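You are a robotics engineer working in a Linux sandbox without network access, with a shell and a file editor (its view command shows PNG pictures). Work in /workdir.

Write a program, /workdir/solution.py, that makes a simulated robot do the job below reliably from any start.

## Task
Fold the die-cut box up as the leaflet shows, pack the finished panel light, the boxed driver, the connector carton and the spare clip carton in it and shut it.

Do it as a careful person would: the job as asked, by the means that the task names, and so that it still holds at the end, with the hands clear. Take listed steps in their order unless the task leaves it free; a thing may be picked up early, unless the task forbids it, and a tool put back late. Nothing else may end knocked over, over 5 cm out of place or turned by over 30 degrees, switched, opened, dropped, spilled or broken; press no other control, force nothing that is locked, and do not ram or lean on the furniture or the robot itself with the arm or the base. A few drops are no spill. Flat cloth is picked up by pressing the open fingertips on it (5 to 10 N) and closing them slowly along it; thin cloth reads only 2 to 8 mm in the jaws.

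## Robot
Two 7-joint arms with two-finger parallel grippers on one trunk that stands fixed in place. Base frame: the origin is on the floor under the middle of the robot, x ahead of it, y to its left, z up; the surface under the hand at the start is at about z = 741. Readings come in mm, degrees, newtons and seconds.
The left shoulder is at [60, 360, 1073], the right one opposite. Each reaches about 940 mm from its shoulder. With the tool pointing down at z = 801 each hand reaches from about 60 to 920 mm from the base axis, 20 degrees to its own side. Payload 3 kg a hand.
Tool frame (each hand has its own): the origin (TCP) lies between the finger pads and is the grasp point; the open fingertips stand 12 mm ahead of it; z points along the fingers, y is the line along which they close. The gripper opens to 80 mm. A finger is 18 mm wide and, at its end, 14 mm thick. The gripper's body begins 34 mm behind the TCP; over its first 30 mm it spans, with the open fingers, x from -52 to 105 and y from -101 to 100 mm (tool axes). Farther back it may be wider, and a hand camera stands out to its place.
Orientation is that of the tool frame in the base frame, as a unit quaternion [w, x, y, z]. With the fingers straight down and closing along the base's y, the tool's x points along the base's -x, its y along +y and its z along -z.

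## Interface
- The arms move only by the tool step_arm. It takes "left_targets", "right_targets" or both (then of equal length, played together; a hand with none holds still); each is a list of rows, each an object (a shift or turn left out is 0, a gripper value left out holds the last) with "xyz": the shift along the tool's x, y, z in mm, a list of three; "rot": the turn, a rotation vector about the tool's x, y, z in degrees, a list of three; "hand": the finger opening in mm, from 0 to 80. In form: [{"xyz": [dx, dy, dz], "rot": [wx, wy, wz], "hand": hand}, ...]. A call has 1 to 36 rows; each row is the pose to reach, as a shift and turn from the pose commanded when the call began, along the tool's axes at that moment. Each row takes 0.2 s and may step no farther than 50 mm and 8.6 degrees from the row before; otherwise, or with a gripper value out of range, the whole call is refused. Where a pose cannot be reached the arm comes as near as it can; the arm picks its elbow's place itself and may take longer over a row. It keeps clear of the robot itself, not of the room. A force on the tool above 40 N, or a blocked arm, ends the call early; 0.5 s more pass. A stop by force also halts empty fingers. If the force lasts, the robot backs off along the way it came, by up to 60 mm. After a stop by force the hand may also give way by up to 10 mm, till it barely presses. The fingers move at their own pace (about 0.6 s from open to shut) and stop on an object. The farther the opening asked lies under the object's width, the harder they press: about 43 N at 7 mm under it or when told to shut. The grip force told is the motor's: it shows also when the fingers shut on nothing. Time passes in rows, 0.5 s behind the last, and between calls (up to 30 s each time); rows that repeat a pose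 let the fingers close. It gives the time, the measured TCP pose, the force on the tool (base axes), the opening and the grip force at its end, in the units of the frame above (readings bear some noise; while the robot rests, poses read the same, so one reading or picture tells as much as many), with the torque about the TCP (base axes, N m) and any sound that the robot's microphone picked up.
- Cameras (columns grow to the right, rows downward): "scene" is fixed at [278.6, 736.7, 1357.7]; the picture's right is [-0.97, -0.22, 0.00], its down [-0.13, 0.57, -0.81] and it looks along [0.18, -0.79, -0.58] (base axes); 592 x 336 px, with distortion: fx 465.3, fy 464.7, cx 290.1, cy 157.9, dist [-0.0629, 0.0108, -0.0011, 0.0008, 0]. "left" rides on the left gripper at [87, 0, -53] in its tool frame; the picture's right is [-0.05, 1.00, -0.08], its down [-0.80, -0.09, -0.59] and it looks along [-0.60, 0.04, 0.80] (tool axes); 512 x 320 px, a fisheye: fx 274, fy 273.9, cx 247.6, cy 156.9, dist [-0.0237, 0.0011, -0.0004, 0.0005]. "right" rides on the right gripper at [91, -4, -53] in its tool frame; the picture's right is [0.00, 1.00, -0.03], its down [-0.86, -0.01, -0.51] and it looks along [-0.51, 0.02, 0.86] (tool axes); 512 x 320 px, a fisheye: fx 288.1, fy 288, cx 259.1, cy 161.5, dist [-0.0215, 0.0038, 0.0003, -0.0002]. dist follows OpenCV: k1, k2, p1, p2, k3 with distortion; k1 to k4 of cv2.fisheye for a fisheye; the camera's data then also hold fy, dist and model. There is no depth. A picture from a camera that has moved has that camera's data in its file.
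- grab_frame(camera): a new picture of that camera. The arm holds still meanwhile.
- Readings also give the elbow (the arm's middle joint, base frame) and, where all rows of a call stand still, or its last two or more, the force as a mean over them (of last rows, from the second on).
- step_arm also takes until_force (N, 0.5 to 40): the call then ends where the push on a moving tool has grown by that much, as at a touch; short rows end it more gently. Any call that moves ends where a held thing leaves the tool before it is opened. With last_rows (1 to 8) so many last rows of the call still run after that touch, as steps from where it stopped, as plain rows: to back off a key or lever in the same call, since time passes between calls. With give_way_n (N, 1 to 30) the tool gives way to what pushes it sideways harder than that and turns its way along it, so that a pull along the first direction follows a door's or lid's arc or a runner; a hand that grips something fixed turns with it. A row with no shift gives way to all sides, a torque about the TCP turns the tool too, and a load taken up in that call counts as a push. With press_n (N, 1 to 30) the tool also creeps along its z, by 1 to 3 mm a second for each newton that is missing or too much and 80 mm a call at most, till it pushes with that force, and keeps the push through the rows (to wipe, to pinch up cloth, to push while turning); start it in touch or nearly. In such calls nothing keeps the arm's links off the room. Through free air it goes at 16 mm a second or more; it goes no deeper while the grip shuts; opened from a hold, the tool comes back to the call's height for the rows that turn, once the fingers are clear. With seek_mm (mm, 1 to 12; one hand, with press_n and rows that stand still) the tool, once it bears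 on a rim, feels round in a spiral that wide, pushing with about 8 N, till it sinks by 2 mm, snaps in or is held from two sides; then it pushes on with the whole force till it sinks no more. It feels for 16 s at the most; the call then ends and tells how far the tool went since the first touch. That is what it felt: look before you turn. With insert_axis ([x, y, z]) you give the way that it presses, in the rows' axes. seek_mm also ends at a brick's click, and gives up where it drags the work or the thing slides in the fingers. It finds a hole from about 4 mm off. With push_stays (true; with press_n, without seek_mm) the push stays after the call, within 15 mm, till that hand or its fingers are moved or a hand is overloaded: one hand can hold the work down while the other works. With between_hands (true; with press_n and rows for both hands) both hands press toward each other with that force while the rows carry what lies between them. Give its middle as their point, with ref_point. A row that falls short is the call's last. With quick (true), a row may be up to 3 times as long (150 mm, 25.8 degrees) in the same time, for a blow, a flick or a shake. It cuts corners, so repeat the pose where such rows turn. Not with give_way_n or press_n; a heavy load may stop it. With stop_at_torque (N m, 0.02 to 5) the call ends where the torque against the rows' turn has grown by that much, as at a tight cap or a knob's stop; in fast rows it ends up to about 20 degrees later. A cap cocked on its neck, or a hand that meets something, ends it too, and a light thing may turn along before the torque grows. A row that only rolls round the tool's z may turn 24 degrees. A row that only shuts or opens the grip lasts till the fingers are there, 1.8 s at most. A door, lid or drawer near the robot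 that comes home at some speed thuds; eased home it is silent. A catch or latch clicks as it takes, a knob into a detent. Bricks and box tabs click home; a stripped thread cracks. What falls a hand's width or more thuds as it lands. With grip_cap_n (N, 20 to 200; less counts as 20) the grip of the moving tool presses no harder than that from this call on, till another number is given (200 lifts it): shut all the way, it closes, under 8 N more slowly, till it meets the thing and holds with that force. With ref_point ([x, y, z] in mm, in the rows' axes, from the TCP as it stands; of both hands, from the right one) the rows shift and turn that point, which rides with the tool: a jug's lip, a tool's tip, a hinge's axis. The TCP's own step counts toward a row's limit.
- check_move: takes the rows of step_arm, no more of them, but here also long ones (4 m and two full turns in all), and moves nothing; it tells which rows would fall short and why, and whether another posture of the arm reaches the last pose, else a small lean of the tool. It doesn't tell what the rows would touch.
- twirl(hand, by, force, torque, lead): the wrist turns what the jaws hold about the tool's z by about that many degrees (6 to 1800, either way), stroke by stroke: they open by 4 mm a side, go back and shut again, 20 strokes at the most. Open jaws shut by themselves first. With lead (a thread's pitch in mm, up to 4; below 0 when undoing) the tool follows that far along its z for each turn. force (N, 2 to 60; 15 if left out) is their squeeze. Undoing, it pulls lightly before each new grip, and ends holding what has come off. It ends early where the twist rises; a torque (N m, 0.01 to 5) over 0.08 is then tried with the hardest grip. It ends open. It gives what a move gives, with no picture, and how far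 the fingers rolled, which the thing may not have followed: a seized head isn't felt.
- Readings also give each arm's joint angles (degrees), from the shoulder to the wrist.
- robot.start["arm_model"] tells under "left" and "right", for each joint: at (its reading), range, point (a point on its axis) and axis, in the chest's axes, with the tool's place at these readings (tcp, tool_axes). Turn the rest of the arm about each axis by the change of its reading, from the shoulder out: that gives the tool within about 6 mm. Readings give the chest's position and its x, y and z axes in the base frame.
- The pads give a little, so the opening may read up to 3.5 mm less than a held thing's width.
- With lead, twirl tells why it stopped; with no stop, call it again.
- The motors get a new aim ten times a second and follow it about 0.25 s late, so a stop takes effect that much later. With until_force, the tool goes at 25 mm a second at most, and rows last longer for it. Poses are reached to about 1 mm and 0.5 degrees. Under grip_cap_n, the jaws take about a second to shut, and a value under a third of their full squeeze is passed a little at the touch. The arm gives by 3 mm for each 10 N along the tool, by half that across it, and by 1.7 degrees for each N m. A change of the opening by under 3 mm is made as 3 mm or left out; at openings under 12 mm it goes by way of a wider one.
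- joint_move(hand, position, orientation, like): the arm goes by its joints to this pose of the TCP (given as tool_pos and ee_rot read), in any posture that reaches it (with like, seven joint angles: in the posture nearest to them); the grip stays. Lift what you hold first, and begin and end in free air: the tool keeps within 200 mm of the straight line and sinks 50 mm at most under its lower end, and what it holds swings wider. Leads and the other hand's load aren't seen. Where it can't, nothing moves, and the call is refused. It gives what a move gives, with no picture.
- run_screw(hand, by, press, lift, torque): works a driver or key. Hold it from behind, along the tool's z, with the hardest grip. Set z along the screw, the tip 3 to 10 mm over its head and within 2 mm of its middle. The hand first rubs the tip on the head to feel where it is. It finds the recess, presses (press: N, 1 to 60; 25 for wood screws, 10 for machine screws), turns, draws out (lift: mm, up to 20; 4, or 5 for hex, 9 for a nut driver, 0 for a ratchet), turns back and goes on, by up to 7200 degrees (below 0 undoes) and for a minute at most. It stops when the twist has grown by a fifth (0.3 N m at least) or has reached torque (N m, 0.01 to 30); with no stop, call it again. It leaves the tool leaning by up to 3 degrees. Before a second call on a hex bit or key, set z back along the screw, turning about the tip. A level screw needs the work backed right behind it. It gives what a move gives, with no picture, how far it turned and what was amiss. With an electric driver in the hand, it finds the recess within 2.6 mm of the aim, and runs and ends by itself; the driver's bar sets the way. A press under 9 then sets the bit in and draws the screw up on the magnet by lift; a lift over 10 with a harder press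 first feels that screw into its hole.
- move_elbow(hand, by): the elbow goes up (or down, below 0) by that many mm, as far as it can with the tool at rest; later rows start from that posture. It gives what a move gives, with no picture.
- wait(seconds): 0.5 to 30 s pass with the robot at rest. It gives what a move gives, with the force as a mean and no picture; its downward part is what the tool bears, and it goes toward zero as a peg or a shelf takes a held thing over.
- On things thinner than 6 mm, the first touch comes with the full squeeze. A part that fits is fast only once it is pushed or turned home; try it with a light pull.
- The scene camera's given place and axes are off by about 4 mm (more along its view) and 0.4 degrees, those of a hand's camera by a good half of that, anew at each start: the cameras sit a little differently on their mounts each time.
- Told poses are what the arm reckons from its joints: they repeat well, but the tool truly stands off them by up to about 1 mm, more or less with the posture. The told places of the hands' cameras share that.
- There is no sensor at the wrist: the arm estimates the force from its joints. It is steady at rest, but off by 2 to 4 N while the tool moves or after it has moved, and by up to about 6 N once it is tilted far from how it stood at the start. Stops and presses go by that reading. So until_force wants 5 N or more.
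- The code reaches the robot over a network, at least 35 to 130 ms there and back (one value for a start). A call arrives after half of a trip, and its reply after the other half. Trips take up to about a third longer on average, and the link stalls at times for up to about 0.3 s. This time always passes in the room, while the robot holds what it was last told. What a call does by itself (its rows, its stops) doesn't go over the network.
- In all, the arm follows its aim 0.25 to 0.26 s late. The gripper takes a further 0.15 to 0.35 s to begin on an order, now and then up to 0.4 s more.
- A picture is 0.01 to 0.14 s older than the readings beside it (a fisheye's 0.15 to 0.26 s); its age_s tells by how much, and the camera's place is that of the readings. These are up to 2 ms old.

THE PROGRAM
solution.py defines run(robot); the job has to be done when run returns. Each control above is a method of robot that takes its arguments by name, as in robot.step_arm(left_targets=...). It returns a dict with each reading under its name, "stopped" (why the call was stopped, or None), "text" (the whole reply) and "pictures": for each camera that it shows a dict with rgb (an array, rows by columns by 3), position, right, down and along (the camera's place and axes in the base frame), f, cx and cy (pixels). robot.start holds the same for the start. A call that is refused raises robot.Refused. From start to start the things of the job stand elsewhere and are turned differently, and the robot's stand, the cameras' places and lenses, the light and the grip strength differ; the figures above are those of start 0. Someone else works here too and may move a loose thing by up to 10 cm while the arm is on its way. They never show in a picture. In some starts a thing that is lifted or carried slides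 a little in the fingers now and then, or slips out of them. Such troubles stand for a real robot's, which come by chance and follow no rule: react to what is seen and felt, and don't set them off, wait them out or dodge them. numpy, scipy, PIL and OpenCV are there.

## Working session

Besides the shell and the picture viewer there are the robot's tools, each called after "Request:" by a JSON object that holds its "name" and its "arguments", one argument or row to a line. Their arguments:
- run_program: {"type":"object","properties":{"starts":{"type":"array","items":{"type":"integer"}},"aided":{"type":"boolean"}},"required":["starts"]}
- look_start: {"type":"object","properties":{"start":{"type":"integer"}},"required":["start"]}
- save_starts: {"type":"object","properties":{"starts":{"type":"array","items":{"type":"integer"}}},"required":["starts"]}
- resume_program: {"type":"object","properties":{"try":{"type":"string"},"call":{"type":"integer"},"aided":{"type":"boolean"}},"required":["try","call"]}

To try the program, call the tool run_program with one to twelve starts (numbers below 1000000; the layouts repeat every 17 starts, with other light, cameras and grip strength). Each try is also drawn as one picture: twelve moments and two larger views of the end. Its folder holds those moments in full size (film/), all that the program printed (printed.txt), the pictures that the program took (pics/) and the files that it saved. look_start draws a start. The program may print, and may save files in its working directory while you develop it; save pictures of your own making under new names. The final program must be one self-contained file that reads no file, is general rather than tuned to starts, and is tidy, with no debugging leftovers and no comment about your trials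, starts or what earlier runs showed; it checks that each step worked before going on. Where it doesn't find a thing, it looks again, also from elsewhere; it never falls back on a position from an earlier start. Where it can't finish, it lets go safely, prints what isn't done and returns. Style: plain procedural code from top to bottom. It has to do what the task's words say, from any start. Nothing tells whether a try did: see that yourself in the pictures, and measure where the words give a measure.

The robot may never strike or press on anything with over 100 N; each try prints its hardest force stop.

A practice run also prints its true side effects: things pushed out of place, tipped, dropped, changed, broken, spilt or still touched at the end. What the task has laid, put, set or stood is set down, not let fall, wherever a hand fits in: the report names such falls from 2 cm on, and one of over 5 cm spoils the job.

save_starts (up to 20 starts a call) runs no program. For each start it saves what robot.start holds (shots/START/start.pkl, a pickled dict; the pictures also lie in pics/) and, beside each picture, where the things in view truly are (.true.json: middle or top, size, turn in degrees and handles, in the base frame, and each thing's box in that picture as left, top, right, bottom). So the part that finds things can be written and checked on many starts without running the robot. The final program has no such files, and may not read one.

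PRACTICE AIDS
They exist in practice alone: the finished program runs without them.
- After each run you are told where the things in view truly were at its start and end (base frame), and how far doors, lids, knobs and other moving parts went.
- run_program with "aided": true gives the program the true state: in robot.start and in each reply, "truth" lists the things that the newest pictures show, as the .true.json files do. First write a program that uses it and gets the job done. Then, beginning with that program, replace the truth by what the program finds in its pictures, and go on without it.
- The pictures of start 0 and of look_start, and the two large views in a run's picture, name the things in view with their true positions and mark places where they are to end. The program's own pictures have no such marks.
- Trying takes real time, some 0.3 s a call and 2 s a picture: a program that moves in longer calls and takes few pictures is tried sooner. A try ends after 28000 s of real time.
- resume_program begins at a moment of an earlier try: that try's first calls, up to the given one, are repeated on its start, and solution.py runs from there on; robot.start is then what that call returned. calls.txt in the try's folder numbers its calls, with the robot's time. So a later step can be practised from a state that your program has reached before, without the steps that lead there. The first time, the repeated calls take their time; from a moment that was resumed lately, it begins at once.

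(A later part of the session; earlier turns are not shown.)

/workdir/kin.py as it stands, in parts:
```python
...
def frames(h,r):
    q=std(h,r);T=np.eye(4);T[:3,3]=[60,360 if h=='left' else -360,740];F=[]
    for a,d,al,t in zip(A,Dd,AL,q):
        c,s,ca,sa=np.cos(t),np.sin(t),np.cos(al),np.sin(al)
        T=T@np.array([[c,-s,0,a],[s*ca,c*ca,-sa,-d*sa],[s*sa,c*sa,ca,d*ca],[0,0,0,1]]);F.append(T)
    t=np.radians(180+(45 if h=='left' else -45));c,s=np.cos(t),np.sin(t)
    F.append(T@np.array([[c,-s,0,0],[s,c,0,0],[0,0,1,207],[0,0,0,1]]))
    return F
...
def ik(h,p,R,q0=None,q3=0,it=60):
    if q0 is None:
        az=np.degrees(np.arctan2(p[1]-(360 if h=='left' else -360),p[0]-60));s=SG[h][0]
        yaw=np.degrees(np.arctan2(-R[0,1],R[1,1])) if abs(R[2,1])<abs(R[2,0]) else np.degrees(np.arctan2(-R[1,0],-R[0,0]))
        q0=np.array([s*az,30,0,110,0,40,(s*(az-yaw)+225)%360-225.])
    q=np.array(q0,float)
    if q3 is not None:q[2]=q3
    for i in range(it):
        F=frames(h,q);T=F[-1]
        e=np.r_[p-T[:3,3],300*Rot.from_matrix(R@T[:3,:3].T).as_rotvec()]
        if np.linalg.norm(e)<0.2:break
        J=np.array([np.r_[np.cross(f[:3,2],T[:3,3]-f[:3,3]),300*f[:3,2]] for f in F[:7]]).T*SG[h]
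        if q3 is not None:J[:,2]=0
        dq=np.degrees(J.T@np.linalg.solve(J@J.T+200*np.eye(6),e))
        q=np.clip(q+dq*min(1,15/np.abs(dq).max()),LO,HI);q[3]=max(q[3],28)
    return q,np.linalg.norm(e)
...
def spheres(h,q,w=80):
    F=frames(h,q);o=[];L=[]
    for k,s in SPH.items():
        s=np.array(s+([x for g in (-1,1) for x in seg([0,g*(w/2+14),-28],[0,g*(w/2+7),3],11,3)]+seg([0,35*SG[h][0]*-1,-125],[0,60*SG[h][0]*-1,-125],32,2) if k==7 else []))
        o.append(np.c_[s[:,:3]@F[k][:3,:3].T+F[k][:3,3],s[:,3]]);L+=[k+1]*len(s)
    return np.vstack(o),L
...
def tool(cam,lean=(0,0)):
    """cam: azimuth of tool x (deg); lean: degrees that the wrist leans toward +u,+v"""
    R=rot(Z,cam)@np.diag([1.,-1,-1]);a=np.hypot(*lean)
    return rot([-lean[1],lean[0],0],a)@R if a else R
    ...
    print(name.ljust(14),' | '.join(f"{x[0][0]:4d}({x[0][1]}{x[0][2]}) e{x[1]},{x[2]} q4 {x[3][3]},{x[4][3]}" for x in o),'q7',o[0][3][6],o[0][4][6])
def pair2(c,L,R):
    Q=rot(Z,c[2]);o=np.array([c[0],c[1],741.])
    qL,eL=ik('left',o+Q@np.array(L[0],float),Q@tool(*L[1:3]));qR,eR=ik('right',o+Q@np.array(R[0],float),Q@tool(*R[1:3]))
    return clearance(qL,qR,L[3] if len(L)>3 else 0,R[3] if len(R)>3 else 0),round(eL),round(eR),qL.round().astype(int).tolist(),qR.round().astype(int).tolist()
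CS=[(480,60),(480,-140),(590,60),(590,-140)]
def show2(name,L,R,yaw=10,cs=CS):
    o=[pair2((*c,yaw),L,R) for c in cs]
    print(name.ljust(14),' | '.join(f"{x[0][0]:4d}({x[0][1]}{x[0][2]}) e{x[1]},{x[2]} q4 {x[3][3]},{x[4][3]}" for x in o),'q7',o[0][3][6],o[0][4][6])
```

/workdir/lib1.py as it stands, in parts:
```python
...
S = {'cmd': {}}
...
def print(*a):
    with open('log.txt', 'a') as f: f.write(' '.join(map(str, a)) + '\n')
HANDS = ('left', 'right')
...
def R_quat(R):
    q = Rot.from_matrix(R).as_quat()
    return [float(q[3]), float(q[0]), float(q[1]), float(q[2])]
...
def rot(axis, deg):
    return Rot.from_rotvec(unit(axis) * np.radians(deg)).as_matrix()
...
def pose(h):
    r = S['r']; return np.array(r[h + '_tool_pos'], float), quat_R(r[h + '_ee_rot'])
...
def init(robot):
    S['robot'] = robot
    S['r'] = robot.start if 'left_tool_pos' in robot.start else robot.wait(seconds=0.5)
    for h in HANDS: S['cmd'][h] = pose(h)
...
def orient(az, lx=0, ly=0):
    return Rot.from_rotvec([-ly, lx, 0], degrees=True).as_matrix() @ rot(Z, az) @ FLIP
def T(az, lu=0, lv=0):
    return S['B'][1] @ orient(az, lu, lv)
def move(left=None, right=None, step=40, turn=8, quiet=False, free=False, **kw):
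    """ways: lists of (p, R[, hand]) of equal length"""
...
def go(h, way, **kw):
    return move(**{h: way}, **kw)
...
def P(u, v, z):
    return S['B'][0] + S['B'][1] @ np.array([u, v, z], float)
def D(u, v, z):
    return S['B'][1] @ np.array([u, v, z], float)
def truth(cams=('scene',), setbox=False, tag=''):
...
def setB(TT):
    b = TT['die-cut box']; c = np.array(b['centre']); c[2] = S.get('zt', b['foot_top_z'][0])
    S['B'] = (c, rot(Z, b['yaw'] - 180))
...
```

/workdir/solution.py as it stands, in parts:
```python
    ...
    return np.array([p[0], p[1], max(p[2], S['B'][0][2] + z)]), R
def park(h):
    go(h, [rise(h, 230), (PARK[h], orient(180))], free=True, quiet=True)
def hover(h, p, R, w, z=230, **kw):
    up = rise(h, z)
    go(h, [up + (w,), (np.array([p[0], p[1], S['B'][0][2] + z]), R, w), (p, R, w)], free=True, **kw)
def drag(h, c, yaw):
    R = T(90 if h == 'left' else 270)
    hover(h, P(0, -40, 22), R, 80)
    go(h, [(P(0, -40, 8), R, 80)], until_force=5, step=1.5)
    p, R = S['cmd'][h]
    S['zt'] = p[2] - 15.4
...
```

View /workdir/v/a.png

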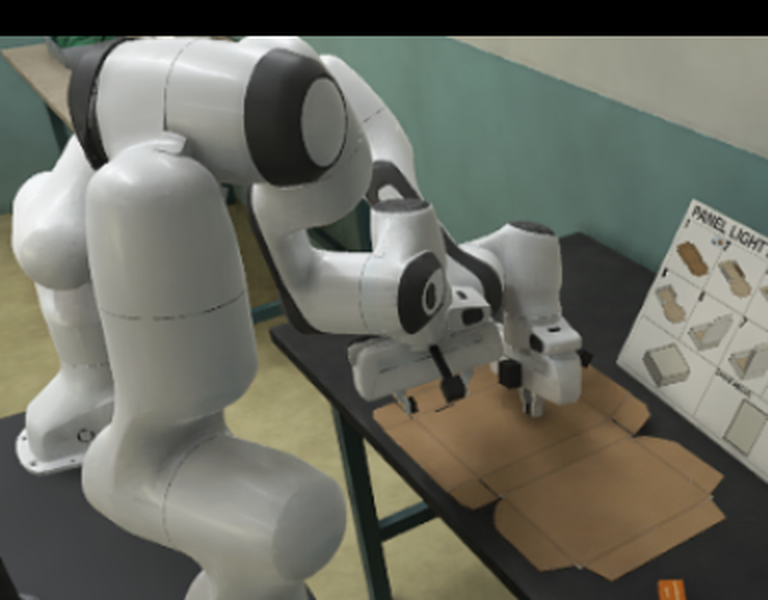

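```bash
cd /workdir && cat > t2.py <<'E'
from kin import *
import pickle,glob
np.set_printoptions(suppress=True,precision=0)
def mat(qL,qR):
    a,la=spheres('left',qL,0);b,lb=spheres('right',qR,0)
    d=np.linalg.norm(a[:,None,:3]-b[None,:,:3],axis=2)-a[:,None,3]-b[None,:,3]
    la=np.array(la);lb=np.array(lb)
    FL,FR=frames('left',qL),frames('right',qR)
    print([[int(d[la==i][:,lb==j].min()) for j in (5,6,7,8)] for i in (5,6,7,8)], (FL[-1]-FR[-1])[:3,3])
mat([7,48,25,91,-24,46,-45],[34,37,0,123,-22,1,56])
mat([23,48,5,86,-3,47,-58],[34,37,0,123,-22,1,56])
mat([23,53,5,83,-3,46,-58],[34,37,0,123,-22,1,56])
mat([14,47,16,90,-14,47,-51],[34,37,0,123,-22,1,56])
print()
M=sum([pickle.load(open(f,'rb')) for f in glob.glob('runs/02[67]*/meet.pkl')],[])
for a,b in M: mat(a,b)
E
python3 t2.py; grep -B3 -m1 "meet the other" runs/02[0-4]*/log.txt | cut -c1-200
```

```text
[[233, 138, 138, 130], [169, 68, 70, 93], [198, 98, 81, 80], [144, 62, 16, 4]] [124.  24.  40.]
[[192, 132, 133, 126], [170, 66, 68, 96], [219, 119, 99, 94], [164, 80, 35, 19]] [142.  27.  35.]
[[185, 130, 118, 102], [164, 62, 59, 67], [223, 124, 97, 80], [175, 102, 44, 16]] [143.  27.  -4.]
[[216, 135, 136, 126], [168, 67, 69, 91], [205, 105, 85, 81], [151, 69, 22, 9]] [124.  31.  33.]

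[[121, 129, 143, 92], [16, 26, 77, 63], [16, 25, 60, 45], [52, 55, 32, -12]] [-126.   40.  -16.]
[[246, 190, 172, 150], [175, 100, 90, 64], [181, 102, 74, 26], [189, 104, 65, -9]] [104.  43. -46.]
[[114, 122, 141, 141], [20, 25, 41, 70], [16, 21, 38, 43], [17, 21, 40, 19]] [-116.   73.    2.]
[[206, 145, 136, 89], [138, 52, 47, 9], [129, 47, 49, -2], [171, 104, 40, -1]] [154.  49. -45.]
[[240, 197, 173, 112], [155, 93, 77, 35], [157, 95, 64, 6], [165, 136, 72, -4]] [ 64.  70. -57.]
[[205, 213, 220, 228], [120, 118, 115, 156], [96, 103, 109, 97], [42, 51, 95, 62]] [-196.   62.   36.]
[[266, 167, 165, 124], [200, 103, 105, 73], [188, 86, 76, 54], [123, 33, 2, 0]] [114.  46.  56.]
[[230, 223, 216, 212], [159, 126, 125, 135], [132, 111, 88, 81], [95, 60, 17, -2]] [-119.   57.   19.]
[[171, 175, 161, 118], [101, 80, 68, 30], [113, 82, 52, -4], [94, 96, 60, 2]] [-65.  71. -37.]
[[135, 141, 130, 80], [29, 35, 52, 50], [31, 37, 45, 2], [82, 80, 21, -10]] [-115.   27.  -34.]
[[209, 187, 187, 153], [136, 89, 91, 72], [122, 78, 63, 23], [70, 39, 1, -9]] [-43.  87.  49.]
[[251, 152, 154, 127], [149, 49, 50, 53], [148, 46, 42, 12], [118, 17, 4, 2]] [102.  84.  23.]
[[148, 159, 204, 143], [46, 56, 108, 63], [48, 59, 83, 14], [42, 45, 53, -7]] [-80.  86. -25.]
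[[208, 138, 140, 139], [145, 73, 73, 110], [171, 75, 70, 78], [118, 26, 0, 10]] [104.  54.  49.]
[[201, 186, 171, 116], [123, 82, 74, 37], [122, 85, 64, 12], [141, 75, 32, -13]] [ 87.  85. -35.]
[[166, 153, 151, 117], [66, 73, 86, 89], [61, 67, 68, 62], [33, 35, 11, 0]] [-126.   36.   21.]
[[288, 197, 175, 122], [200, 102, 87, 60], [202, 103, 80, 48], [172, 108, 42, 10]] [129.  62. -41.]
[[121, 130, 152, 143], [15, 24, 70, 108], [17, 26, 66, 57], [50, 55, 98, 38]] [-195.   45.  -18.]
[[82, 87, 90, 106], [0, 11, 79, 113], [0, 11, 78, 74], [0, 8, 56, 1]] [-197.   35.   15.]
[[244, 140, 142, 113], [156, 62, 64, 59], [155, 62, 58, 27], [163, 93, 53, -12]] [132.  20.  39.]
runs/020_start14/log.txt-#67 134s l [-128.2, 1.1, 23.2] e [-312.6, 10.6, 3.1] 96.9 F [1, 1, 1] w 55.0 0 q -128 -14 127 170 158 23 -61 
runs/020_start14/log.txt-   TEXT ["left hand out of reach, approached as far as the arm can: row 1 (row 1: the arm would meet the robot's body; short by 32.0 mm and 0.0 degrees)"]
runs/020_start14/log.txt-#68 139s r [-199.4, 167.5, 157.2] e [-15.0, 158.0, 137.1] 36.7 F [-1, 3, 1] w 0.0 24 q 45 47 29 75 -28 77 -69 
runs/020_start14/log.txt:   TEXT ['right hand out of reach, approached as far as the arm can: row 21 (row 21: the arm would meet the other arm; short by 26.0 mm and 6.0 degrees)']
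--
runs/021_start12/log.txt-#10 30s r [-162.4, -19.8, 18.7] e [-0.2, 0.3, -3.8] 0.1 F [-1, -2, -1] w 0.0 21 q 58 30 -6 133 15 16 48 
runs/021_start12/log.txt-#11 TRUTH   [([564.0, 8.0, 733.0], 170.0, 0)]
runs/021_start12/log.txt-#12 31s r [-162.4, -19.8, 18.7] e [-2.6, 0.3, -12.7] 0.1 F [-1, -2, -1] w 0.0 21 q 58 30 -6 133 15 16 48 
runs/021_start12/log.txt:   TEXT ['right hand out of reach, approached as far as the arm can: row 2 (row 2: the arm would meet the other arm; short by 4.0 mm and 0.0 degrees)']
--
runs/022_start12/log.txt-#30 71s r [-161.5, -9.8, 47.7] e [0.5, -0.2, 0.1] 0.4 F [-1, -1, -2] w 0.0 21 q 35 27 12 133 -14 20 69 
runs/022_start12/log.txt-#31 TRUTH   [([549.0, 10.0, 733.0], 171.0, 0)]
runs/022_start12/log.txt-#32 72s r [-158.2, -10.6, 51.3] e [-10.4, -1.0, -8.2] 0.4 F [-2, -1, 0] w 0.0 21 q 35 26 12 133 -13 21 69 
runs/022_start12/log.txt:   TEXT ['right hand out of reach, approached as far as the arm can: row 3 (row 3: the arm would meet the other arm; short by 6.0 mm and 0.0 degrees)']
--
runs/024_start10/log.txt-     right [-34.3  13.5  16.7] F [-10.3  -3.5  22.5]
runs/024_start10/log.txt-#20 TRUTH  lSi=3 [([533.0, 11.0, 738.0], -172.0, 0)]
runs/024_start10/log.txt-#23 TRUTH  lSi=3 [([533.0, 11.0, 738.0], -172.0, 0)]
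runs/024_start10/log.txt:   TEXT ['right hand out of reach, approached as far as the arm can: row 4 (row 4: the arm would meet the other arm; short by 19.0 mm and 0.0 degrees)']
```

```bash
cd /workdir && python3 - <<'E'
s=open('kin.py').read()
s=s.replace("        o.append(np.c_[s[:,:3]@F","        if h=='left' and k==4:s[:,1]*=-1\n        if h=='left' and k==5:s[:,2]*=-1\n        o.append(np.c_[s[:,:3]@F")
open('kin.py','w').write(s)
E
sed -i 's/^print()/mat([8,48,25,101,-8,37,-143],[30,5,10,145,-6,27,-36]);print()/' t2.py; python3 t2.py | cut -c1-110 | awk 'NR<6 || NR==7||NR==9||NR==12||NR==16||NR==19||NR==24||NR==25'
```

```text
[[104, 2, 2, 81], [115, 13, 14, 82], [198, 98, 81, 80], [144, 62, 16, 4]] [124.  24.  40.]
[[114, 9, 9, 77], [123, 17, 19, 82], [219, 119, 99, 94], [164, 80, 35, 19]] [142.  27.  35.]
[[107, 1, 2, 49], [116, 10, 10, 56], [223, 124, 97, 80], [175, 102, 44, 16]] [143.  27.  -4.]
[[106, 2, 2, 77], [116, 13, 14, 83], [205, 105, 85, 81], [151, 69, 22, 9]] [124.  31.  33.]
[[146, 65, 32, 10], [163, 80, 44, 21], [270, 171, 150, 93], [294, 212, 163, 84]] [ 179.   57. -121.]
[[95, 107, 179, 158], [16, 26, 77, 63], [16, 25, 60, 45], [52, 55, 32, -12]] [-126.   40.  -16.]
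[[37, 49, 127, 165], [20, 25, 41, 70], [16, 21, 38, 43], [17, 21, 40, 19]] [-116.   73.    2.]
[[112, 122, 159, 199], [117, 118, 115, 156], [96, 103, 109, 97], [42, 51, 95, 62]] [-196.   62.   36.]
[[87, 99, 153, 125], [29, 35, 52, 50], [31, 37, 45, 2], [82, 80, 21, -10]] [-115.   27.  -34.]
[[74, 85, 175, 123], [46, 56, 108, 63], [48, 59, 83, 14], [42, 45, 53, -7]] [-80.  86. -25.]
[[87, 99, 172, 185], [15, 24, 70, 108], [17, 26, 66, 57], [50, 55, 98, 38]] [-195.   45.  -18.]
[[103, 115, 178, 202], [0, 11, 79, 132], [0, 11, 78, 74], [0, 8, 56, 1]] [-197.   35.   15.]
```

```bash
cd /workdir
python3 - <<'E'
s=open('kin.py').read()
s=s.replace("def pair2(c,L,R):","def pair2(c,L,R,q3=(0,0)):").replace("Q@tool(*L[1:3]))","Q@tool(*L[1:3]),q3=q3[0])").replace("Q@tool(*R[1:3]))","Q@tool(*R[1:3]),q3=q3[1])").replace("yaw=10,cs=CS):","yaw=10,q3=(0,0),cs=CS):").replace("pair2((*c,yaw),L,R)","pair2((*c,yaw),L,R,q3)").replace("CS=[(480,60),(480,-140),(590,60),(590,-140)]","CS=[(470,30),(490,-100),(580,30),(570,-110)]")
open('kin.py','w').write(s)
E
cat > t1.py <<'E'
from kin import *
for yaw,q3 in ((10,(0,0)),(10,(30,30)),(0,(30,30))):
  print('LEFT FAR yaw',yaw,q3)
  H=((-60,-10,16),180,(-8,-12))
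  show2('far0',((148,20,15),90,(3,0),60),H,yaw,q3)
  show2('far1',((118,20,52),90,(3,0),60),H,yaw,q3)
  H=((60,10,16),20,(8,15))
  show2('near1',H,((-118,-20,52),270,(-3,0),60),yaw,q3)
  show2('nearH',H,((-148,-20,80),270,(-3,0),60),yaw,q3)
  show2('A140',((98,0,40),0,(0,18)),((-98,0,40),180,(0,-18)),yaw,q3)
  show2('A30',((175,0,20),0,(0,18)),((-175,0,20),180,(0,-18)),yaw,q3)
for yaw,q3 in ((-15,(0,0)),(-15,(30,30))):
  print('RIGHT FAR yaw',yaw,q3)
  H=((-60,10,16),180,(-8,12))
  show2('far0',H,((148,-20,15),270,(3,0),60),yaw,q3)
  show2('far1',H,((118,-20,52),270,(3,0),60),yaw,q3)
  H=((60,-10,16),340,(8,-15))
  show2('near1',((-118,20,52),90,(-3,0),60),H,yaw,q3)
  show2('nearH',((-148,20,80),90,(-3,0),60),H,yaw,q3)
  show2('A140',((-98,0,40),180,(0,18)),((98,0,40),0,(0,-18)),yaw,q3)
  show2('A30',((-175,0,20),180,(0,18)),((175,0,20),0,(0,-18)),yaw,q3)
E
python3 t1.py
```

```text
LEFT FAR yaw 10 (0, 0)
far0             42(56) e0,0 q4 107,133 |    6(55) e0,0 q4 83,140 |   41(56) e0,0 q4 77,121 |   11(55) e0,0 q4 49,133 q7 -56 -19
far1             25(57) e0,0 q4 114,133 |   -3(55) e0,0 q4 91,140 |   23(57) e0,0 q4 88,121 |   18(55) e0,0 q4 65,133 q7 -54 -19
near1            10(68) e0,0 q4 122,145 |    5(58) e0,0 q4 103,159 |    6(58) e0,0 q4 100,131 |    6(58) e0,0 q4 84,148 q7 -156 -43
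nearH            20(68) e0,0 q4 122,150 |    9(58) e0,0 q4 103,164 |   13(58) e0,0 q4 100,137 |   10(58) e0,0 q4 84,154 q7 -156 -41
A140             24(56) e0,0 q4 120,137 |   -3(55) e0,0 q4 102,148 |   20(56) e0,0 q4 99,125 |    1(55) e0,0 q4 82,139 q7 -180 -21
A30              97(45) e0,0 q4 106,142 |   89(55) e0,0 q4 86,153 |  102(45) e0,0 q4 78,133 |   80(55) e0,0 q4 56,147 q7 -177 -39
LEFT FAR yaw 10 (30, 30)
far0             68(57) e0,0 q4 105,131 |   70(88) e0,2 q4 82,146 |   54(56) e0,0 q4 76,120 |   59(56) e0,0 q4 47,134 q7 -33 91
far1             46(88) e0,0 q4 113,131 |   46(55) e0,2 q4 90,146 |   41(56) e0,0 q4 87,120 |   46(88) e0,0 q4 64,134 q7 -33 91
near1            17(58) e0,0 q4 125,143 |   38(58) e0,0 q4 104,155 |   15(58) e0,0 q4 102,128 |   31(58) e0,0 q4 85,145 q7 -122 -18
nearH            20(58) e0,0 q4 125,149 |   42(58) e0,0 q4 104,164 |   19(58) e0,0 q4 102,135 |   35(58) e0,0 q4 85,153 q7 -122 -25
A140             44(58) e0,0 q4 123,143 |   32(55) e0,0 q4 102,150 |   41(57) e0,0 q4 100,128 |   43(58) e0,0 q4 82,142 q7 -137 7
A30             162(57) e0,0 q4 108,153 |   99(55) e0,0 q4 86,152 |  158(56) e0,0 q4 78,140 |  130(55) e0,0 q4 56,149 q7 -139 37
LEFT FAR yaw 0 (30, 30)
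far0             55(56) e0,0 q4 101,130 |   59(56) e0,0 q4 74,139 |   45(56) e0,0 q4 70,118 |   14(57) e62,0 q4 28,132 q7 -41 107
far1             39(56) e0,0 q4 109,130 |   46(88) e0,0 q4 85,139 |   30(56) e0,0 q4 82,118 |   35(56) e0,0 q4 54,132 q7 -42 107
near1             8(58) e0,0 q4 121,140 |   21(58) e0,0 q4 100,154 |    7(58) e0,0 q4 97,126 |   17(58) e0,0 q4 79,144 q7 -131 -6
nearH            11(58) e0,0 q4 121,146 |   25(58) e0,0 q4 100,162 |   11(58) e0,0 q4 97,132 |   20(58) e0,0 q4 79,151 q7 -131 -12
A140             32(57) e0,4 q4 120,143 |   22(55) e0,0 q4 98,148 |   28(56) e0,0 q4 95,127 |   42(57) e0,0 q4 76,143 q7 -150 30
A30             156(56) e0,0 q4 102,150 |   78(55) e0,0 q4 77,146 |  155(56) e0,0 q4 70,134 |   66(55) e16,0 q4 28,146 q7 -150 34
RIGHT FAR yaw -15 (0, 0)
far0             37(55) e0,0 q4 138,102 |   41(65) e0,0 q4 125,111 |   45(65) e0,0 q4 126,71 |   40(65) e0,0 q4 113,92 q7 -44 -47
far1             16(55) e0,0 q4 138,109 |   23(75) e0,0 q4 125,118 |   30(65) e0,0 q4 126,82 |   22(75) e0,0 q4 113,101 q7 -44 -45
near1             5(85) e0,0 q4 154,117 |   13(86) e0,0 q4 134,125 |    5(85) e0,0 q4 139,96 |    9(86) e0,0 q4 121,111 q7 -54 -145
nearH            11(85) e0,0 q4 160,117 |   24(86) e0,0 q4 139,125 |    9(85) e0,0 q4 145,96 |   19(85) e0,0 q4 128,111 q7 -54 -145
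A140             19(65) e0,0 q4 144,116 |   30(65) e0,0 q4 128,124 |   22(65) e0,0 q4 131,94 |   23(65) e0,0 q4 116,109 q7 -35 -166
A30             116(55) e0,0 q4 150,103 |  110(54) e0,0 q4 135,110 |  113(55) e0,0 q4 140,74 |  111(54) e0,0 q4 127,92 q7 -54 -166
RIGHT FAR yaw -15 (30, 30)
far0             75(88) e11,0 q4 142,101 |   65(75) e0,0 q4 122,110 |   64(75) e0,0 q4 127,70 |   56(65) e0,0 q4 111,91 q7 -31 -25
far1             52(55) e11,0 q4 142,108 |   46(88) e0,0 q4 122,117 |   46(88) e0,0 q4 127,81 |   41(65) e0,0 q4 111,100 q7 -31 -25
near1            36(85) e0,0 q4 151,120 |   11(85) e0,0 q4 131,128 |   29(85) e0,0 q4 136,97 |   12(85) e0,0 q4 119,113 q7 -27 -108
nearH            41(85) e0,0 q4 159,120 |   14(85) e0,0 q4 138,128 |   33(85) e0,0 q4 143,97 |   15(85) e0,0 q4 126,113 q7 -41 -108
A140             49(85) e0,0 q4 147,118 |   38(75) e0,0 q4 132,127 |   43(85) e0,0 q4 134,95 |   37(75) e0,0 q4 119,111 q7 -21 -118
A30             118(55) e0,0 q4 149,104 |  159(65) e1,0 q4 142,112 |  165(75) e0,0 q4 145,75 |  157(65) e0,0 q4 131,92 q7 -57 -126
```

```bash
cd /workdir
cat > t1.py <<'E'
from kin import *
cs=[(470,0),(490,-70),(620,0),(590,-130)]
def near(H,vp,lv,yaw,q3):
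    Ps=[((-122,vp,48),90,(-3,lv),60),((-148,vp,75),90,(-3,lv),60),((-105,vp,42),180,(0,lv),0),((-135,vp,85),180,(0,lv),0)]
    o=[[pair2((*c,yaw),p,H,q3) for c in cs] for p in Ps]
    print('near',H,vp,lv,yaw,q3,[[x[0][0] for x in r] for r in o],'err',max(max(x[1:3]) for r in o for x in r),'q4',min(x[4][3] for r in o for x in r),'q6',min(x[3][5] for r in o for x in r))
def far(H,vp,lv,yaw,q3):
    Ps=[((122,vp,48),270,(3,lv),60),((148,vp,75),270,(3,lv),60),((105,vp,42),360,(0,lv),0),((175,vp,25),360,(0,lv),0)]
    o=[[pair2((*c,yaw),H,p,q3) for c in cs] for p in Ps]
    print('far ',H,vp,lv,yaw,q3,[[x[0][0] for x in r] for r in o],'err',max(max(x[1:3]) for r in o for x in r),'q4',min(x[4][3] for r in o for x in r),'q6',min(x[3][5] for r in o for x in r))
for yaw in (-10,-20):
  for q3 in ((0,0),(0,40)):
    for lean in ((0,0),(12,0),(12,-12)):
        near(((80,-25,16),360,lean),25,0,yaw,q3)
    near(((80,-25,16),360,(12,-12)),25,10,yaw,q3)
    for az,lean in ((0,(0,0)),(0,(0,12)),(180,(0,12))):
        far(((-70,25,16),az,lean),-25,0,yaw,q3)
E
python3 t1.py
```

```text
near ((80, -25, 16), 360, (0, 0)) 25 0 -10 (0, 0) [[-7, -16, -15, -21], [-6, -14, -13, -17], [-14, -22, -21, -27], [11, 6, 6, -13]] err 0 q4 84 q6 10
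near ((80, -25, 16), 360, (12, 0)) 25 0 -10 (0, 0) [[23, 23, 23, 22], [31, 32, 31, 33], [18, 17, 10, 1], [43, 33, 27, 9]] err 0 q4 71 q6 10
near ((80, -25, 16), 360, (12, -12)) 25 0 -10 (0, 0) [[40, 44, 39, 44], [49, 54, 47, 54], [35, 40, 32, 26], [61, 57, 48, 34]] err 0 q4 79 q6 10
near ((80, -25, 16), 360, (12, -12)) 25 10 -10 (0, 0) [[49, 51, 50, 51], [57, 60, 57, 60], [48, 50, 49, 50], [74, 78, 73, 64]] err 0 q4 79 q6 6
far  ((-70, 25, 16), 0, (0, 0)) -25 0 -10 (0, 0) [[-4, -7, -7, -5], [21, 20, 20, 22], [-24, -31, -31, -34], [33, 31, 18, 10]] err 0 q4 47 q6 13
far  ((-70, 25, 16), 0, (0, 12)) -25 0 -10 (0, 0) [[25, 18, 20, 13], [47, 41, 43, 37], [12, 1, 2, -9], [52, 47, 47, 44]] err 0 q4 47 q6 12
far  ((-70, 25, 16), 180, (0, 12)) -25 0 -10 (0, 0) [[25, 18, 20, 13], [47, 41, 43, 37], [12, 1, 2, -9], [52, 47, 47, 44]] err 0 q4 47 q6 12
near ((80, -25, 16), 360, (0, 0)) 25 0 -10 (0, 40) [[53, 42, 21, 15], [58, 45, 23, 17], [48, 36, 14, 8], [53, 44, 34, 30]] err 0 q4 81 q6 10
near ((80, -25, 16), 360, (12, 0)) 25 0 -10 (0, 40) [[54, 45, 37, 33], [60, 51, 43, 39], [47, 37, 29, 25], [73, 65, 58, 55]] err 0 q4 70 q6 10
near ((80, -25, 16), 360, (12, -12)) 25 0 -10 (0, 40) [[66, 55, 54, 46], [72, 62, 60, 53], [60, 49, 47, 39], [80, 74, 73, 66]] err 0 q4 79 q6 10
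near ((80, -25, 16), 360, (12, -12)) 25 10 -10 (0, 40) [[84, 73, 71, 62], [89, 78, 76, 67], [78, 74, 72, 62], [79, 76, 75, 75]] err 0 q4 79 q6 6
far  ((-70, 25, 16), 0, (0, 0)) -25 0 -10 (0, 40) [[24, 24, 11, 6], [48, 38, 29, 26], [31, 18, 0, -7], [66, 56, 38, 39]] err 0 q4 45 q6 13
far  ((-70, 25, 16), 0, (0, 12)) -25 0 -10 (0, 40) [[34, 34, 34, 34], [60, 60, 60, 57], [40, 49, 39, 32], [86, 79, 60, 61]] err 0 q4 45 q6 12
far  ((-70, 25, 16), 180, (0, 12)) -25 0 -10 (0, 40) [[59, 59, 47, 41], [85, 74, 62, 57], [40, 57, 39, 32], [94, 83, 60, 61]] err 0 q4 45 q6 12
near ((80, -25, 16), 360, (0, 0)) 25 0 -20 (0, 0) [[8, -4, -3, -16], [10, -2, -2, -13], [0, -11, -11, -22], [23, 14, 14, 6]] err 0 q4 88 q6 9
near ((80, -25, 16), 360, (12, 0)) 25 0 -20 (0, 0) [[26, 24, 26, 23], [33, 31, 33, 31], [19, 18, 19, 13], [50, 47, 50, 28]] err 0 q4 78 q6 9
near ((80, -25, 16), 360, (12, -12)) 25 0 -20 (0, 0) [[39, 41, 40, 41], [47, 50, 47, 50], [33, 36, 32, 35], [64, 66, 62, 50]] err 0 q4 86 q6 9
near ((80, -25, 16), 360, (12, -12)) 25 10 -20 (0, 0) [[50, 50, 53, 49], [57, 58, 59, 57], [48, 49, 52, 48], [73, 75, 74, 74]] err 0 q4 86 q6 9
far  ((-70, 25, 16), 0, (0, 0)) -25 0 -20 (0, 0) [[3, -3, -1, -7], [26, 21, 23, 20], [-10, -21, -20, -31], [38, 34, 35, 25]] err 0 q4 62 q6 13
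far  ((-70, 25, 16), 0, (0, 12)) -25 0 -20 (0, 0) [[34, 27, 31, 19], [57, 48, 52, 42], [5, 15, 17, 1], [61, 53, 55, 47]] err 0 q4 62 q6 14
far  ((-70, 25, 16), 180, (0, 12)) -25 0 -20 (0, 0) [[34, 27, 31, 19], [57, 48, 52, 42], [5, 15, 17, 1], [61, 53, 55, 47]] err 0 q4 62 q6 14
near ((80, -25, 16), 360, (0, 0)) 25 0 -20 (0, 40) [[59, 59, 41, 34], [80, 67, 45, 37], [70, 57, 35, 28], [70, 59, 44, 40]] err 0 q4 85 q6 9
near ((80, -25, 16), 360, (12, 0)) 25 0 -20 (0, 40) [[68, 57, 50, 43], [75, 64, 57, 49], [63, 51, 43, 35], [88, 77, 71, 63]] err 0 q4 76 q6 9
near ((80, -25, 16), 360, (12, -12)) 25 0 -20 (0, 40) [[81, 69, 68, 56], [90, 76, 74, 62], [80, 64, 63, 49], [88, 81, 81, 75]] err 0 q4 86 q6 9
near ((80, -25, 16), 360, (12, -12)) 25 10 -20 (0, 40) [[87, 86, 86, 73], [105, 92, 91, 78], [86, 79, 78, 75], [89, 81, 80, 76]] err 0 q4 86 q6 9
far  ((-70, 25, 16), 0, (0, 0)) -25 0 -20 (0, 40) [[24, 24, 25, 20], [54, 52, 44, 37], [46, 38, 21, 12], [84, 73, 53, 50]] err 0 q4 59 q6 13
far  ((-70, 25, 16), 0, (0, 12)) -25 0 -20 (0, 40) [[34, 34, 34, 34], [60, 60, 60, 60], [41, 49, 39, 47], [97, 91, 77, 75]] err 0 q4 59 q6 14
far  ((-70, 25, 16), 180, (0, 12)) -25 0 -20 (0, 40) [[57, 59, 59, 57], [80, 87, 80, 72], [41, 59, 39, 51], [97, 102, 80, 77]] err 0 q4 59 q6 14
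```

```bash
cd /workdir && python3 - <<'E'
from kin import *
for h,s,az in (('left',1,120),('right',-1,240)):
    for q3 in (0,20,40):
        q,e=ik(h,np.array([480,300*s,1030.]),tool(az),q3=q3);print(h,q.round(),e,frames(h,q)[3][:3,3].round())
E
cat > f1.py <<'E'

PARK = {'left': (np.array([480, 300, 1030.0]), orient(120)), 'right': (np.array([480, -300, 1030.0]), orient(240))}
EDGES = {552: 300, 594: 330, 450: 290, 662: 470, 590: 400, 608: 430, 651: 450, 545: 370, 607: 415, 674: 440, 535: 385, 569: 335, 546: 350, 561: 353, 679: 485, 572: 440, 643: 460}
def rise(h, z):
    p, R = S['cmd'][h]
    return np.array([p[0], p[1], max(p[2], S['B'][0][2] + z)]), R
def park(h, elbow=None):
    go(h, [rise(h, 230), PARK[h]], free=True, quiet=True)
    if elbow is not None and abs(S['r'][h + '_joint angles'][2] - elbow) > 8:
        S['r'] = S['robot'].joint_move(hand=h, position=PARK[h][0].tolist(), orientation=R_quat(PARK[h][1]), like=[8 - elbow, -5, elbow, 140, 0, 45, -52]); S['n'] += 1
        S['cmd'][h] = pose(h)
        print('elbow', S['r'][h + '_joint angles'])
def hover(h, p, R, w, z=230, **kw):
    up = rise(h, z)
    return go(h, [up + (w,), (np.array([p[0], p[1], up[0][2]]), R, w), (p, R, w)], free=True, quiet=True, **kw)
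def touch(h, u, v, R, w=0, z=120):
    cs = [R @ [x, y, 12.4] for x in (-9, 9) for y in (-w / 2 - 14, w / 2 + 14)]
    low = Z * min(c[2] for c in cs)
    hover(h, P(u, v, 9) - low, R, w, z)
    go(h, [(P(u, v, -4) - low, R, w)], until_force=5, step=1.5, quiet=True)
def hold(h, u, v, R, F=19, w=0):
    touch(h, u, v, R, w)
    go(h, [S['cmd'][h]] * 10, press_n=F, push_stays=True)
def let_go(h):
    S['cmd'][h] = pose(h)
    go(h, [rise(h, 100)], free=True, quiet=True)
def drag(c, yaw):
    touch('left', 40, 70, T(180))
    touch('right', 60, -190, T(180))
    o, Q = S['B']
    turn = yaw - np.degrees(np.arctan2(Q[1, 0], Q[0, 0]))
    shift = np.array([c[0] - o[0], c[1] - o[1], 0])
    ways = {}
    for h in HANDS:
        p, R = S['cmd'][h]
        ways[h] = [(p - Z * k, R) for k in (1, 2, 3, 4)] + [(o + shift * t + rot(Z, turn * t) @ (p - o) - Z * 4, rot(Z, turn * t) @ R) for t in np.linspace(0, 1, 6)[1:]]
    move(**ways, step=8, turn=2)
    move(left=[rise('left', 120)], right=[rise('right', 120)], free=True, quiet=True)
    truth(('left', 'right'), setbox=True)
E
cat > f2.py <<'E'

def edge_lift(h, hinge, out, width, R, N=12, top=42, w=60):
    hinge, out = P(*hinge, 0), D(*out, 0)
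    R = rot(np.cross(out, Z), -3) @ R
    c = hinge + out * (width + 5) - R @ [0, w / 2 * np.sign(R[:, 1] @ out), 12.4]
    hover(h, c + Z * 7, R, w, 80)
    go(h, [(c - Z * 5, R, w)], until_force=5, step=1.5, quiet=True)
    p0 = S['cmd'][h][0] if S['r']['stopped'] else c + Z
    w0 = S['r'][h + '_grip_width']
    load = lambda: 5 * (S['r'][h + '_grip_width'] - w0)
    d = 5 + 0.4 * N
    for attempt in range(4):
        for i in range(4):
            go(h, [(p0, R, w)] * (i == 0) + [(p0 - out * d, R, w)], step=1.2)
            if load() > N - 2.5: break
            d += min(3, (N - load()) * 0.45)
        at = lambda t: (p0 - out * (d + width * (1 - np.cos(np.radians(t)))) + Z * width * np.sin(np.radians(t)), R, w)
        go(h, [at(x) for x in np.linspace(0, top, 10)[1:]])
        ok = load() > 2
        truth((h,))
        p = at(top * 0.5)[0] + out * (d + 2)
        if ok: break
        go(h, [(p, R, w), (p0 + Z * 3, R, w), (p0 + Z * 1.5, R, w), (p0, R, w)], step=8, quiet=True)
    go(h, [(p, R, w), (p + Z * 45, R, w)], step=15, free=True, quiet=True)

def sweep_pose(hinge, out, width, R, t):
    c, n = np.cos(np.radians(t)), np.sin(np.radians(t))
    r = width if t < 90 else width - 13
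    z = max(1.5 + r * n - 1.5 * c - (13 if t < 90 else 0), 4)
    return P(*hinge, z + 12.4) + D(*out, 0) * (r * c + 1.5 * n + 9), R, 0

def sweep(h, hinge, out, width, R, tops, back=75):
    at = lambda t: sweep_pose(hinge, out, width, R, t)
    hover(h, at(0)[0] + D(*out, 0) * 4, R, 0, 80)
    last = 10
    for top in tops:
        go(h, [at(t) for t in np.linspace(last, top, int((top - last) / 7) + 2)])
        truth((h,), tag='held')
        go(h, [at(t) for t in np.linspace(top, back, 5)], quiet=True)
        last = back
    go(h, [at(55), (at(55)[0] + Z * 45, R)], quiet=True, free=True)
    truth((h, 'scene'), tag='free', setbox=True)

def fold_side(s):
    h, o = ('right', 'left') if s > 0 else ('left', 'right')
    if s < 0: hold(o, 75, -25, T(360, 12, -12))
    else: hold(o, -65, 25, T(0, 0, 12))
    edge_lift(h, (119.5 * s, -25 * s), (s, 0), 53.3, T(180 + 90 * s))
    sweep(h, (119.5 * s, -25 * s), (s, 0), 53.3, T(180 if s < 0 else 360), (140, 140, 140))
    go(h, [(P(150 * s, -200 * s, 230), S['cmd'][h][1])], quiet=True, free=True)
    let_go(o)

def fold_ear(h, s, t, alpha=78, top=168):
    R = T(180 if s < 0 else 360)
    def at(a):
        c, n = np.cos(np.radians(a)), np.sin(np.radians(a))
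        lean = 1 / np.tan(np.radians(alpha))
        u0 = 119.5 + lean * (50 if a < 60 else 20)
        d = 1.5 + 9 * abs(c) + 15 * abs(n)
        return P(s * (u0 - 42 * n + d * c), t * (94.3 + 42 * c + d * n), 33), R, 0
    hover(h, at(-8)[0], R, 0, 95)
    go(h, [at(a) for a in np.linspace(0, top, 20)])
    truth((h,), tag='held')
    go(h, [at(a) for a in np.linspace(top, 75, 7)] + [(at(75)[0] + Z * 60, R)], quiet=True, free=True)
    truth((h, 'scene'), tag='free')
E
cat > m.py <<'E'

def run(robot):
    init(robot)
    TT = {t['name']: t for t in robot.start['truth']}
    setB(TT)
    edge = EDGES[int(S['B'][0][0])]
    c = min(edge + 150, 620), min(0, TT['finished panel light']['centre'][1] - 320)
    park('left', 0); park('right', 40)
    for i in range(3):
        drag(c, -15)
        if np.linalg.norm(S['B'][0][:2] - c) < 12 and abs(S['B'][1][1, 0] + 0.26) < 0.05: break
    park('left')
    fold_side(-1)
    park('right')
    fold_side(1)
    hold('left', -80, 170, T(180), 8)
    fold_ear('right', 1, 1); fold_ear('right', 1, -1)
    hold('right', 80, -250, T(270), 8)
    let_go('left')
    fold_ear('left', -1, 1); fold_ear('left', -1, -1)
E
cat lib1.py f1.py f2.py m.py > solution.py
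```

```text
left [  8. -18.   0. 145.  -0.  54. -52.] 0.005725275397490058 [  39.  363. 1399.]
left [-12. -20.  20. 145.   8.  54. -58.] 0.019742988885083138 [  34.  325. 1397.]
left [-33. -24.  40. 144.  18.  56. -66.] 0.004644223644520546 [  30.  277. 1387.]
right [  8. -18.   0. 145.   0.  54. -52.] 0.005725275397609116 [  39. -363. 1399.]
right [-12. -20.  20. 145.   8.  54. -58.] 0.019742988885120508 [  34. -325. 1397.]
right [-33. -24.  40. 144.  18.  56. -66.] 0.0046442236445335995 [  30. -277. 1387.]
```

```bash
cd /workdir && python3 - <<'E'
s=open('f1.py').read()
a=s.index('def park');b=s.index('def hover')
s=s[:a]+'''def park(h):
    go(h, [rise(h, 230), PARK[h]], free=True, quiet=True)
def elbow(h, q3):
    q = np.array(S['r'][h + '_joint angles'], float)
    if abs(q[2] - q3) > 10:
        p, R = S['cmd'][h]
        S['r'] = S['robot'].joint_move(hand=h, position=p.tolist(), orientation=R_quat(R), like=(q + (q3 - q[2]) * np.array([-0.8, 0.1, 1, 0, -0.6, 0, 0.6])).tolist()); S['n'] += 1
        S['cmd'][h] = pose(h)
        print('elbow', q, S['r'][h + '_joint angles'])
'''+s[b:]
s=s.replace("def touch(h, u, v, R, w=0, z=120):","def touch(h, u, v, R, w=0, z=120, q3=None):").replace("    hover(h, P(u, v, 9) - low, R, w, z)\n","    if q3 is not None:\n        hover(h, P(u, v, 100), R, w, z); elbow(h, q3)\n    hover(h, P(u, v, 9) - low, R, w, 100 if q3 is not None else z)\n").replace("F=19, w=0):\n    touch(h, u, v, R, w)","F=19, w=0, q3=None):\n    touch(h, u, v, R, w, q3=q3)")
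open('f1.py','w').write(s)
s=open('f2.py').read()
s=s.replace("T(360, 12, -12))","T(360, 12, -12), q3=40)").replace("T(0, 0, 12))","T(0, 0, 12), q3=5)").replace("    hover(h, c + Z * 7, R, w, 80)\n","    hover(h, c + Z * 90, R, w, 80); elbow(h, 35 if h == 'right' else 5)\n    hover(h, c + Z * 7, R, w, 80)\n")
open('f2.py','w').write(s)
E
sed -i "s/park('left', 0); park('right', 40)/park('left'); park('right')/" m.py; cat lib1.py f1.py f2.py m.py > solution.py
```

```text
(no output)
```

Request:
{"name": "run_program", "arguments": {
  "starts": [14],
  "aided": true
}}

```text
start 14: the program ran to its end; ended at 206 s after 106 calls; force stops 0; side effects: pz box lid is still touched; pz box left dust is still touched; picture: runs/027_start14/film.png
truly, at the start (base frame, mm): die-cut box middle [679.0, -60.0, 748.0], turned 178.0 degrees; finished panel light middle [672.0, 352.0, 835.0], turned 1.0 degrees; die-cut box inside top [679.0, -62.0, 750.0], turned 178.0 degrees; boxed driver middle [908.0, -394.0, 758.0], turned -175.0 degrees; connector carton middle [882.0, -334.0, 757.0], turned 29.0 degrees; spare clip carton middle [660.0, -492.0, 757.0], turned 32.0 degrees; die-cut box right front ear middle [538.0, 68.0, 748.0], turned to -0.0 degrees (shut 90.0, open 0.0); die-cut box right side middle [533.0, -55.0, 748.0], turned to 0.0 degrees (shut 90.0, open 0.0); die-cut box right lid wing middle [535.0, -302.0, 748.0], turned to 0.0 degrees (shut 90.0, open 0.0); die-cut box front wall middle [683.0, 64.0, 748.0], turned to -0.0 degrees (shut 90.0, open 0.0); die-cut box wall top middle [685.0, 94.0, 748.0], turned to -0.0 degrees (shut 90.0, open 0.0); die-cut box inner wall middle [686.0, 123.0, 748.0], turned to -0.0 degrees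 (shut 90.0, open 0.0); spring clip middle [599.0, 345.0, 835.0], turned to -0.0 degrees (shut 0.0, open 140.0); die-cut box lid flap middle [667.0, -418.0, 748.0], turned to 0.0 degrees (shut 90.0, open 0.0); die-cut box right back ear middle [529.0, -179.0, 748.0], turned to 0.0 degrees (shut 90.0, open 0.0); die-cut box lid middle [671.0, -303.0, 748.0], turned to 0.0 degrees (shut 90.0, open 0.0)
truly, at the end (base frame, mm): die-cut box middle [598.0, 47.0, 748.0], turned 164.0 degrees; finished panel light middle [672.0, 352.0, 835.0], turned 1.0 degrees; die-cut box inside top [598.0, 46.0, 750.0], turned 164.0 degrees; boxed driver middle [908.0, -394.0, 758.0], turned -175.0 degrees; connector carton middle [882.0, -334.0, 757.0], turned 29.0 degrees; spare clip carton middle [660.0, -492.0, 757.0], turned 32.0 degrees; die-cut box left lid wing middle [660.0, -227.0, 748.0], turned to 0.0 degrees (shut 90.0, open 0.0); die-cut box back wall middle [564.0, -72.0, 748.0], turned to -0.5 degrees (shut 90.0, open 0.0); die-cut box lid middle [531.0, -186.0, 748.0], turned to 0.4 degrees (shut 90.0, open 0.0); die-cut box right back ear middle [425.0, -31.0, 756.0], turned to -0.0 degrees (shut 90.0, open 0.0); die-cut box lid flap middle [499.0, -296.0, 748.0], turned to 0.1 degrees (shut 90.0, open 0.0); die-cut box right lid wing middle [399.0, -152.0, 748.0], turned to 0.0 degrees (shut 90.0, open 0.0); die-cut box left back ear middle [680.0, -104.0, 776.0], turned to 15.6 degrees (shut 90.0, open 0.0); die-cut box right side middle [459.0, 88.0, 756.0], turned to 16.5 degrees (shut 90.0, open 0.0); die-cut box left side middle [721.0, 12.0, 774.0], turned to 71.5 degrees (shut 90.0, open 0.0); die-cut box front wall middle [633.0, 167.0, 748.0], turned to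 0.1 degrees (shut 90.0, open 0.0)
truly, parts that move: die-cut box right front ear turns from 90 (shut) to 0 (open) degrees: -0 at the start, -0 to 0.6 on the way, 0.6 at the end; die-cut box right side turns from 90 (shut) to 0 (open) degrees: 0 at the start, 0 to 42 on the way, 16.5 at the end; die-cut box right lid wing turns from 90 (shut) to 0 (open) degrees: 0 at the start, 0 to 0 on the way, 0 at the end; die-cut box front wall turns from 90 (shut) to 0 (open) degrees: -0 at the start, -0 to 0.3 on the way, 0.1 at the end; die-cut box wall top turns from 90 (shut) to 0 (open) degrees: -0 at the start, -0 to 0.2 on the way, 0.2 at the end; die-cut box inner wall turns from 90 (shut) to 0 (open) degrees: -0 at the start, -0 to 0.1 on the way, 0.1 at the end; spring clip turns from 0 (shut) to 140 (open) degrees: -0 at the start, -0 to -0 on the way, -0 at the end; die-cut box lid flap turns from 90 (shut) to 0 (open) degrees: 0 at the start, 0 to 0.1 on the way, 0.1 at the end
```

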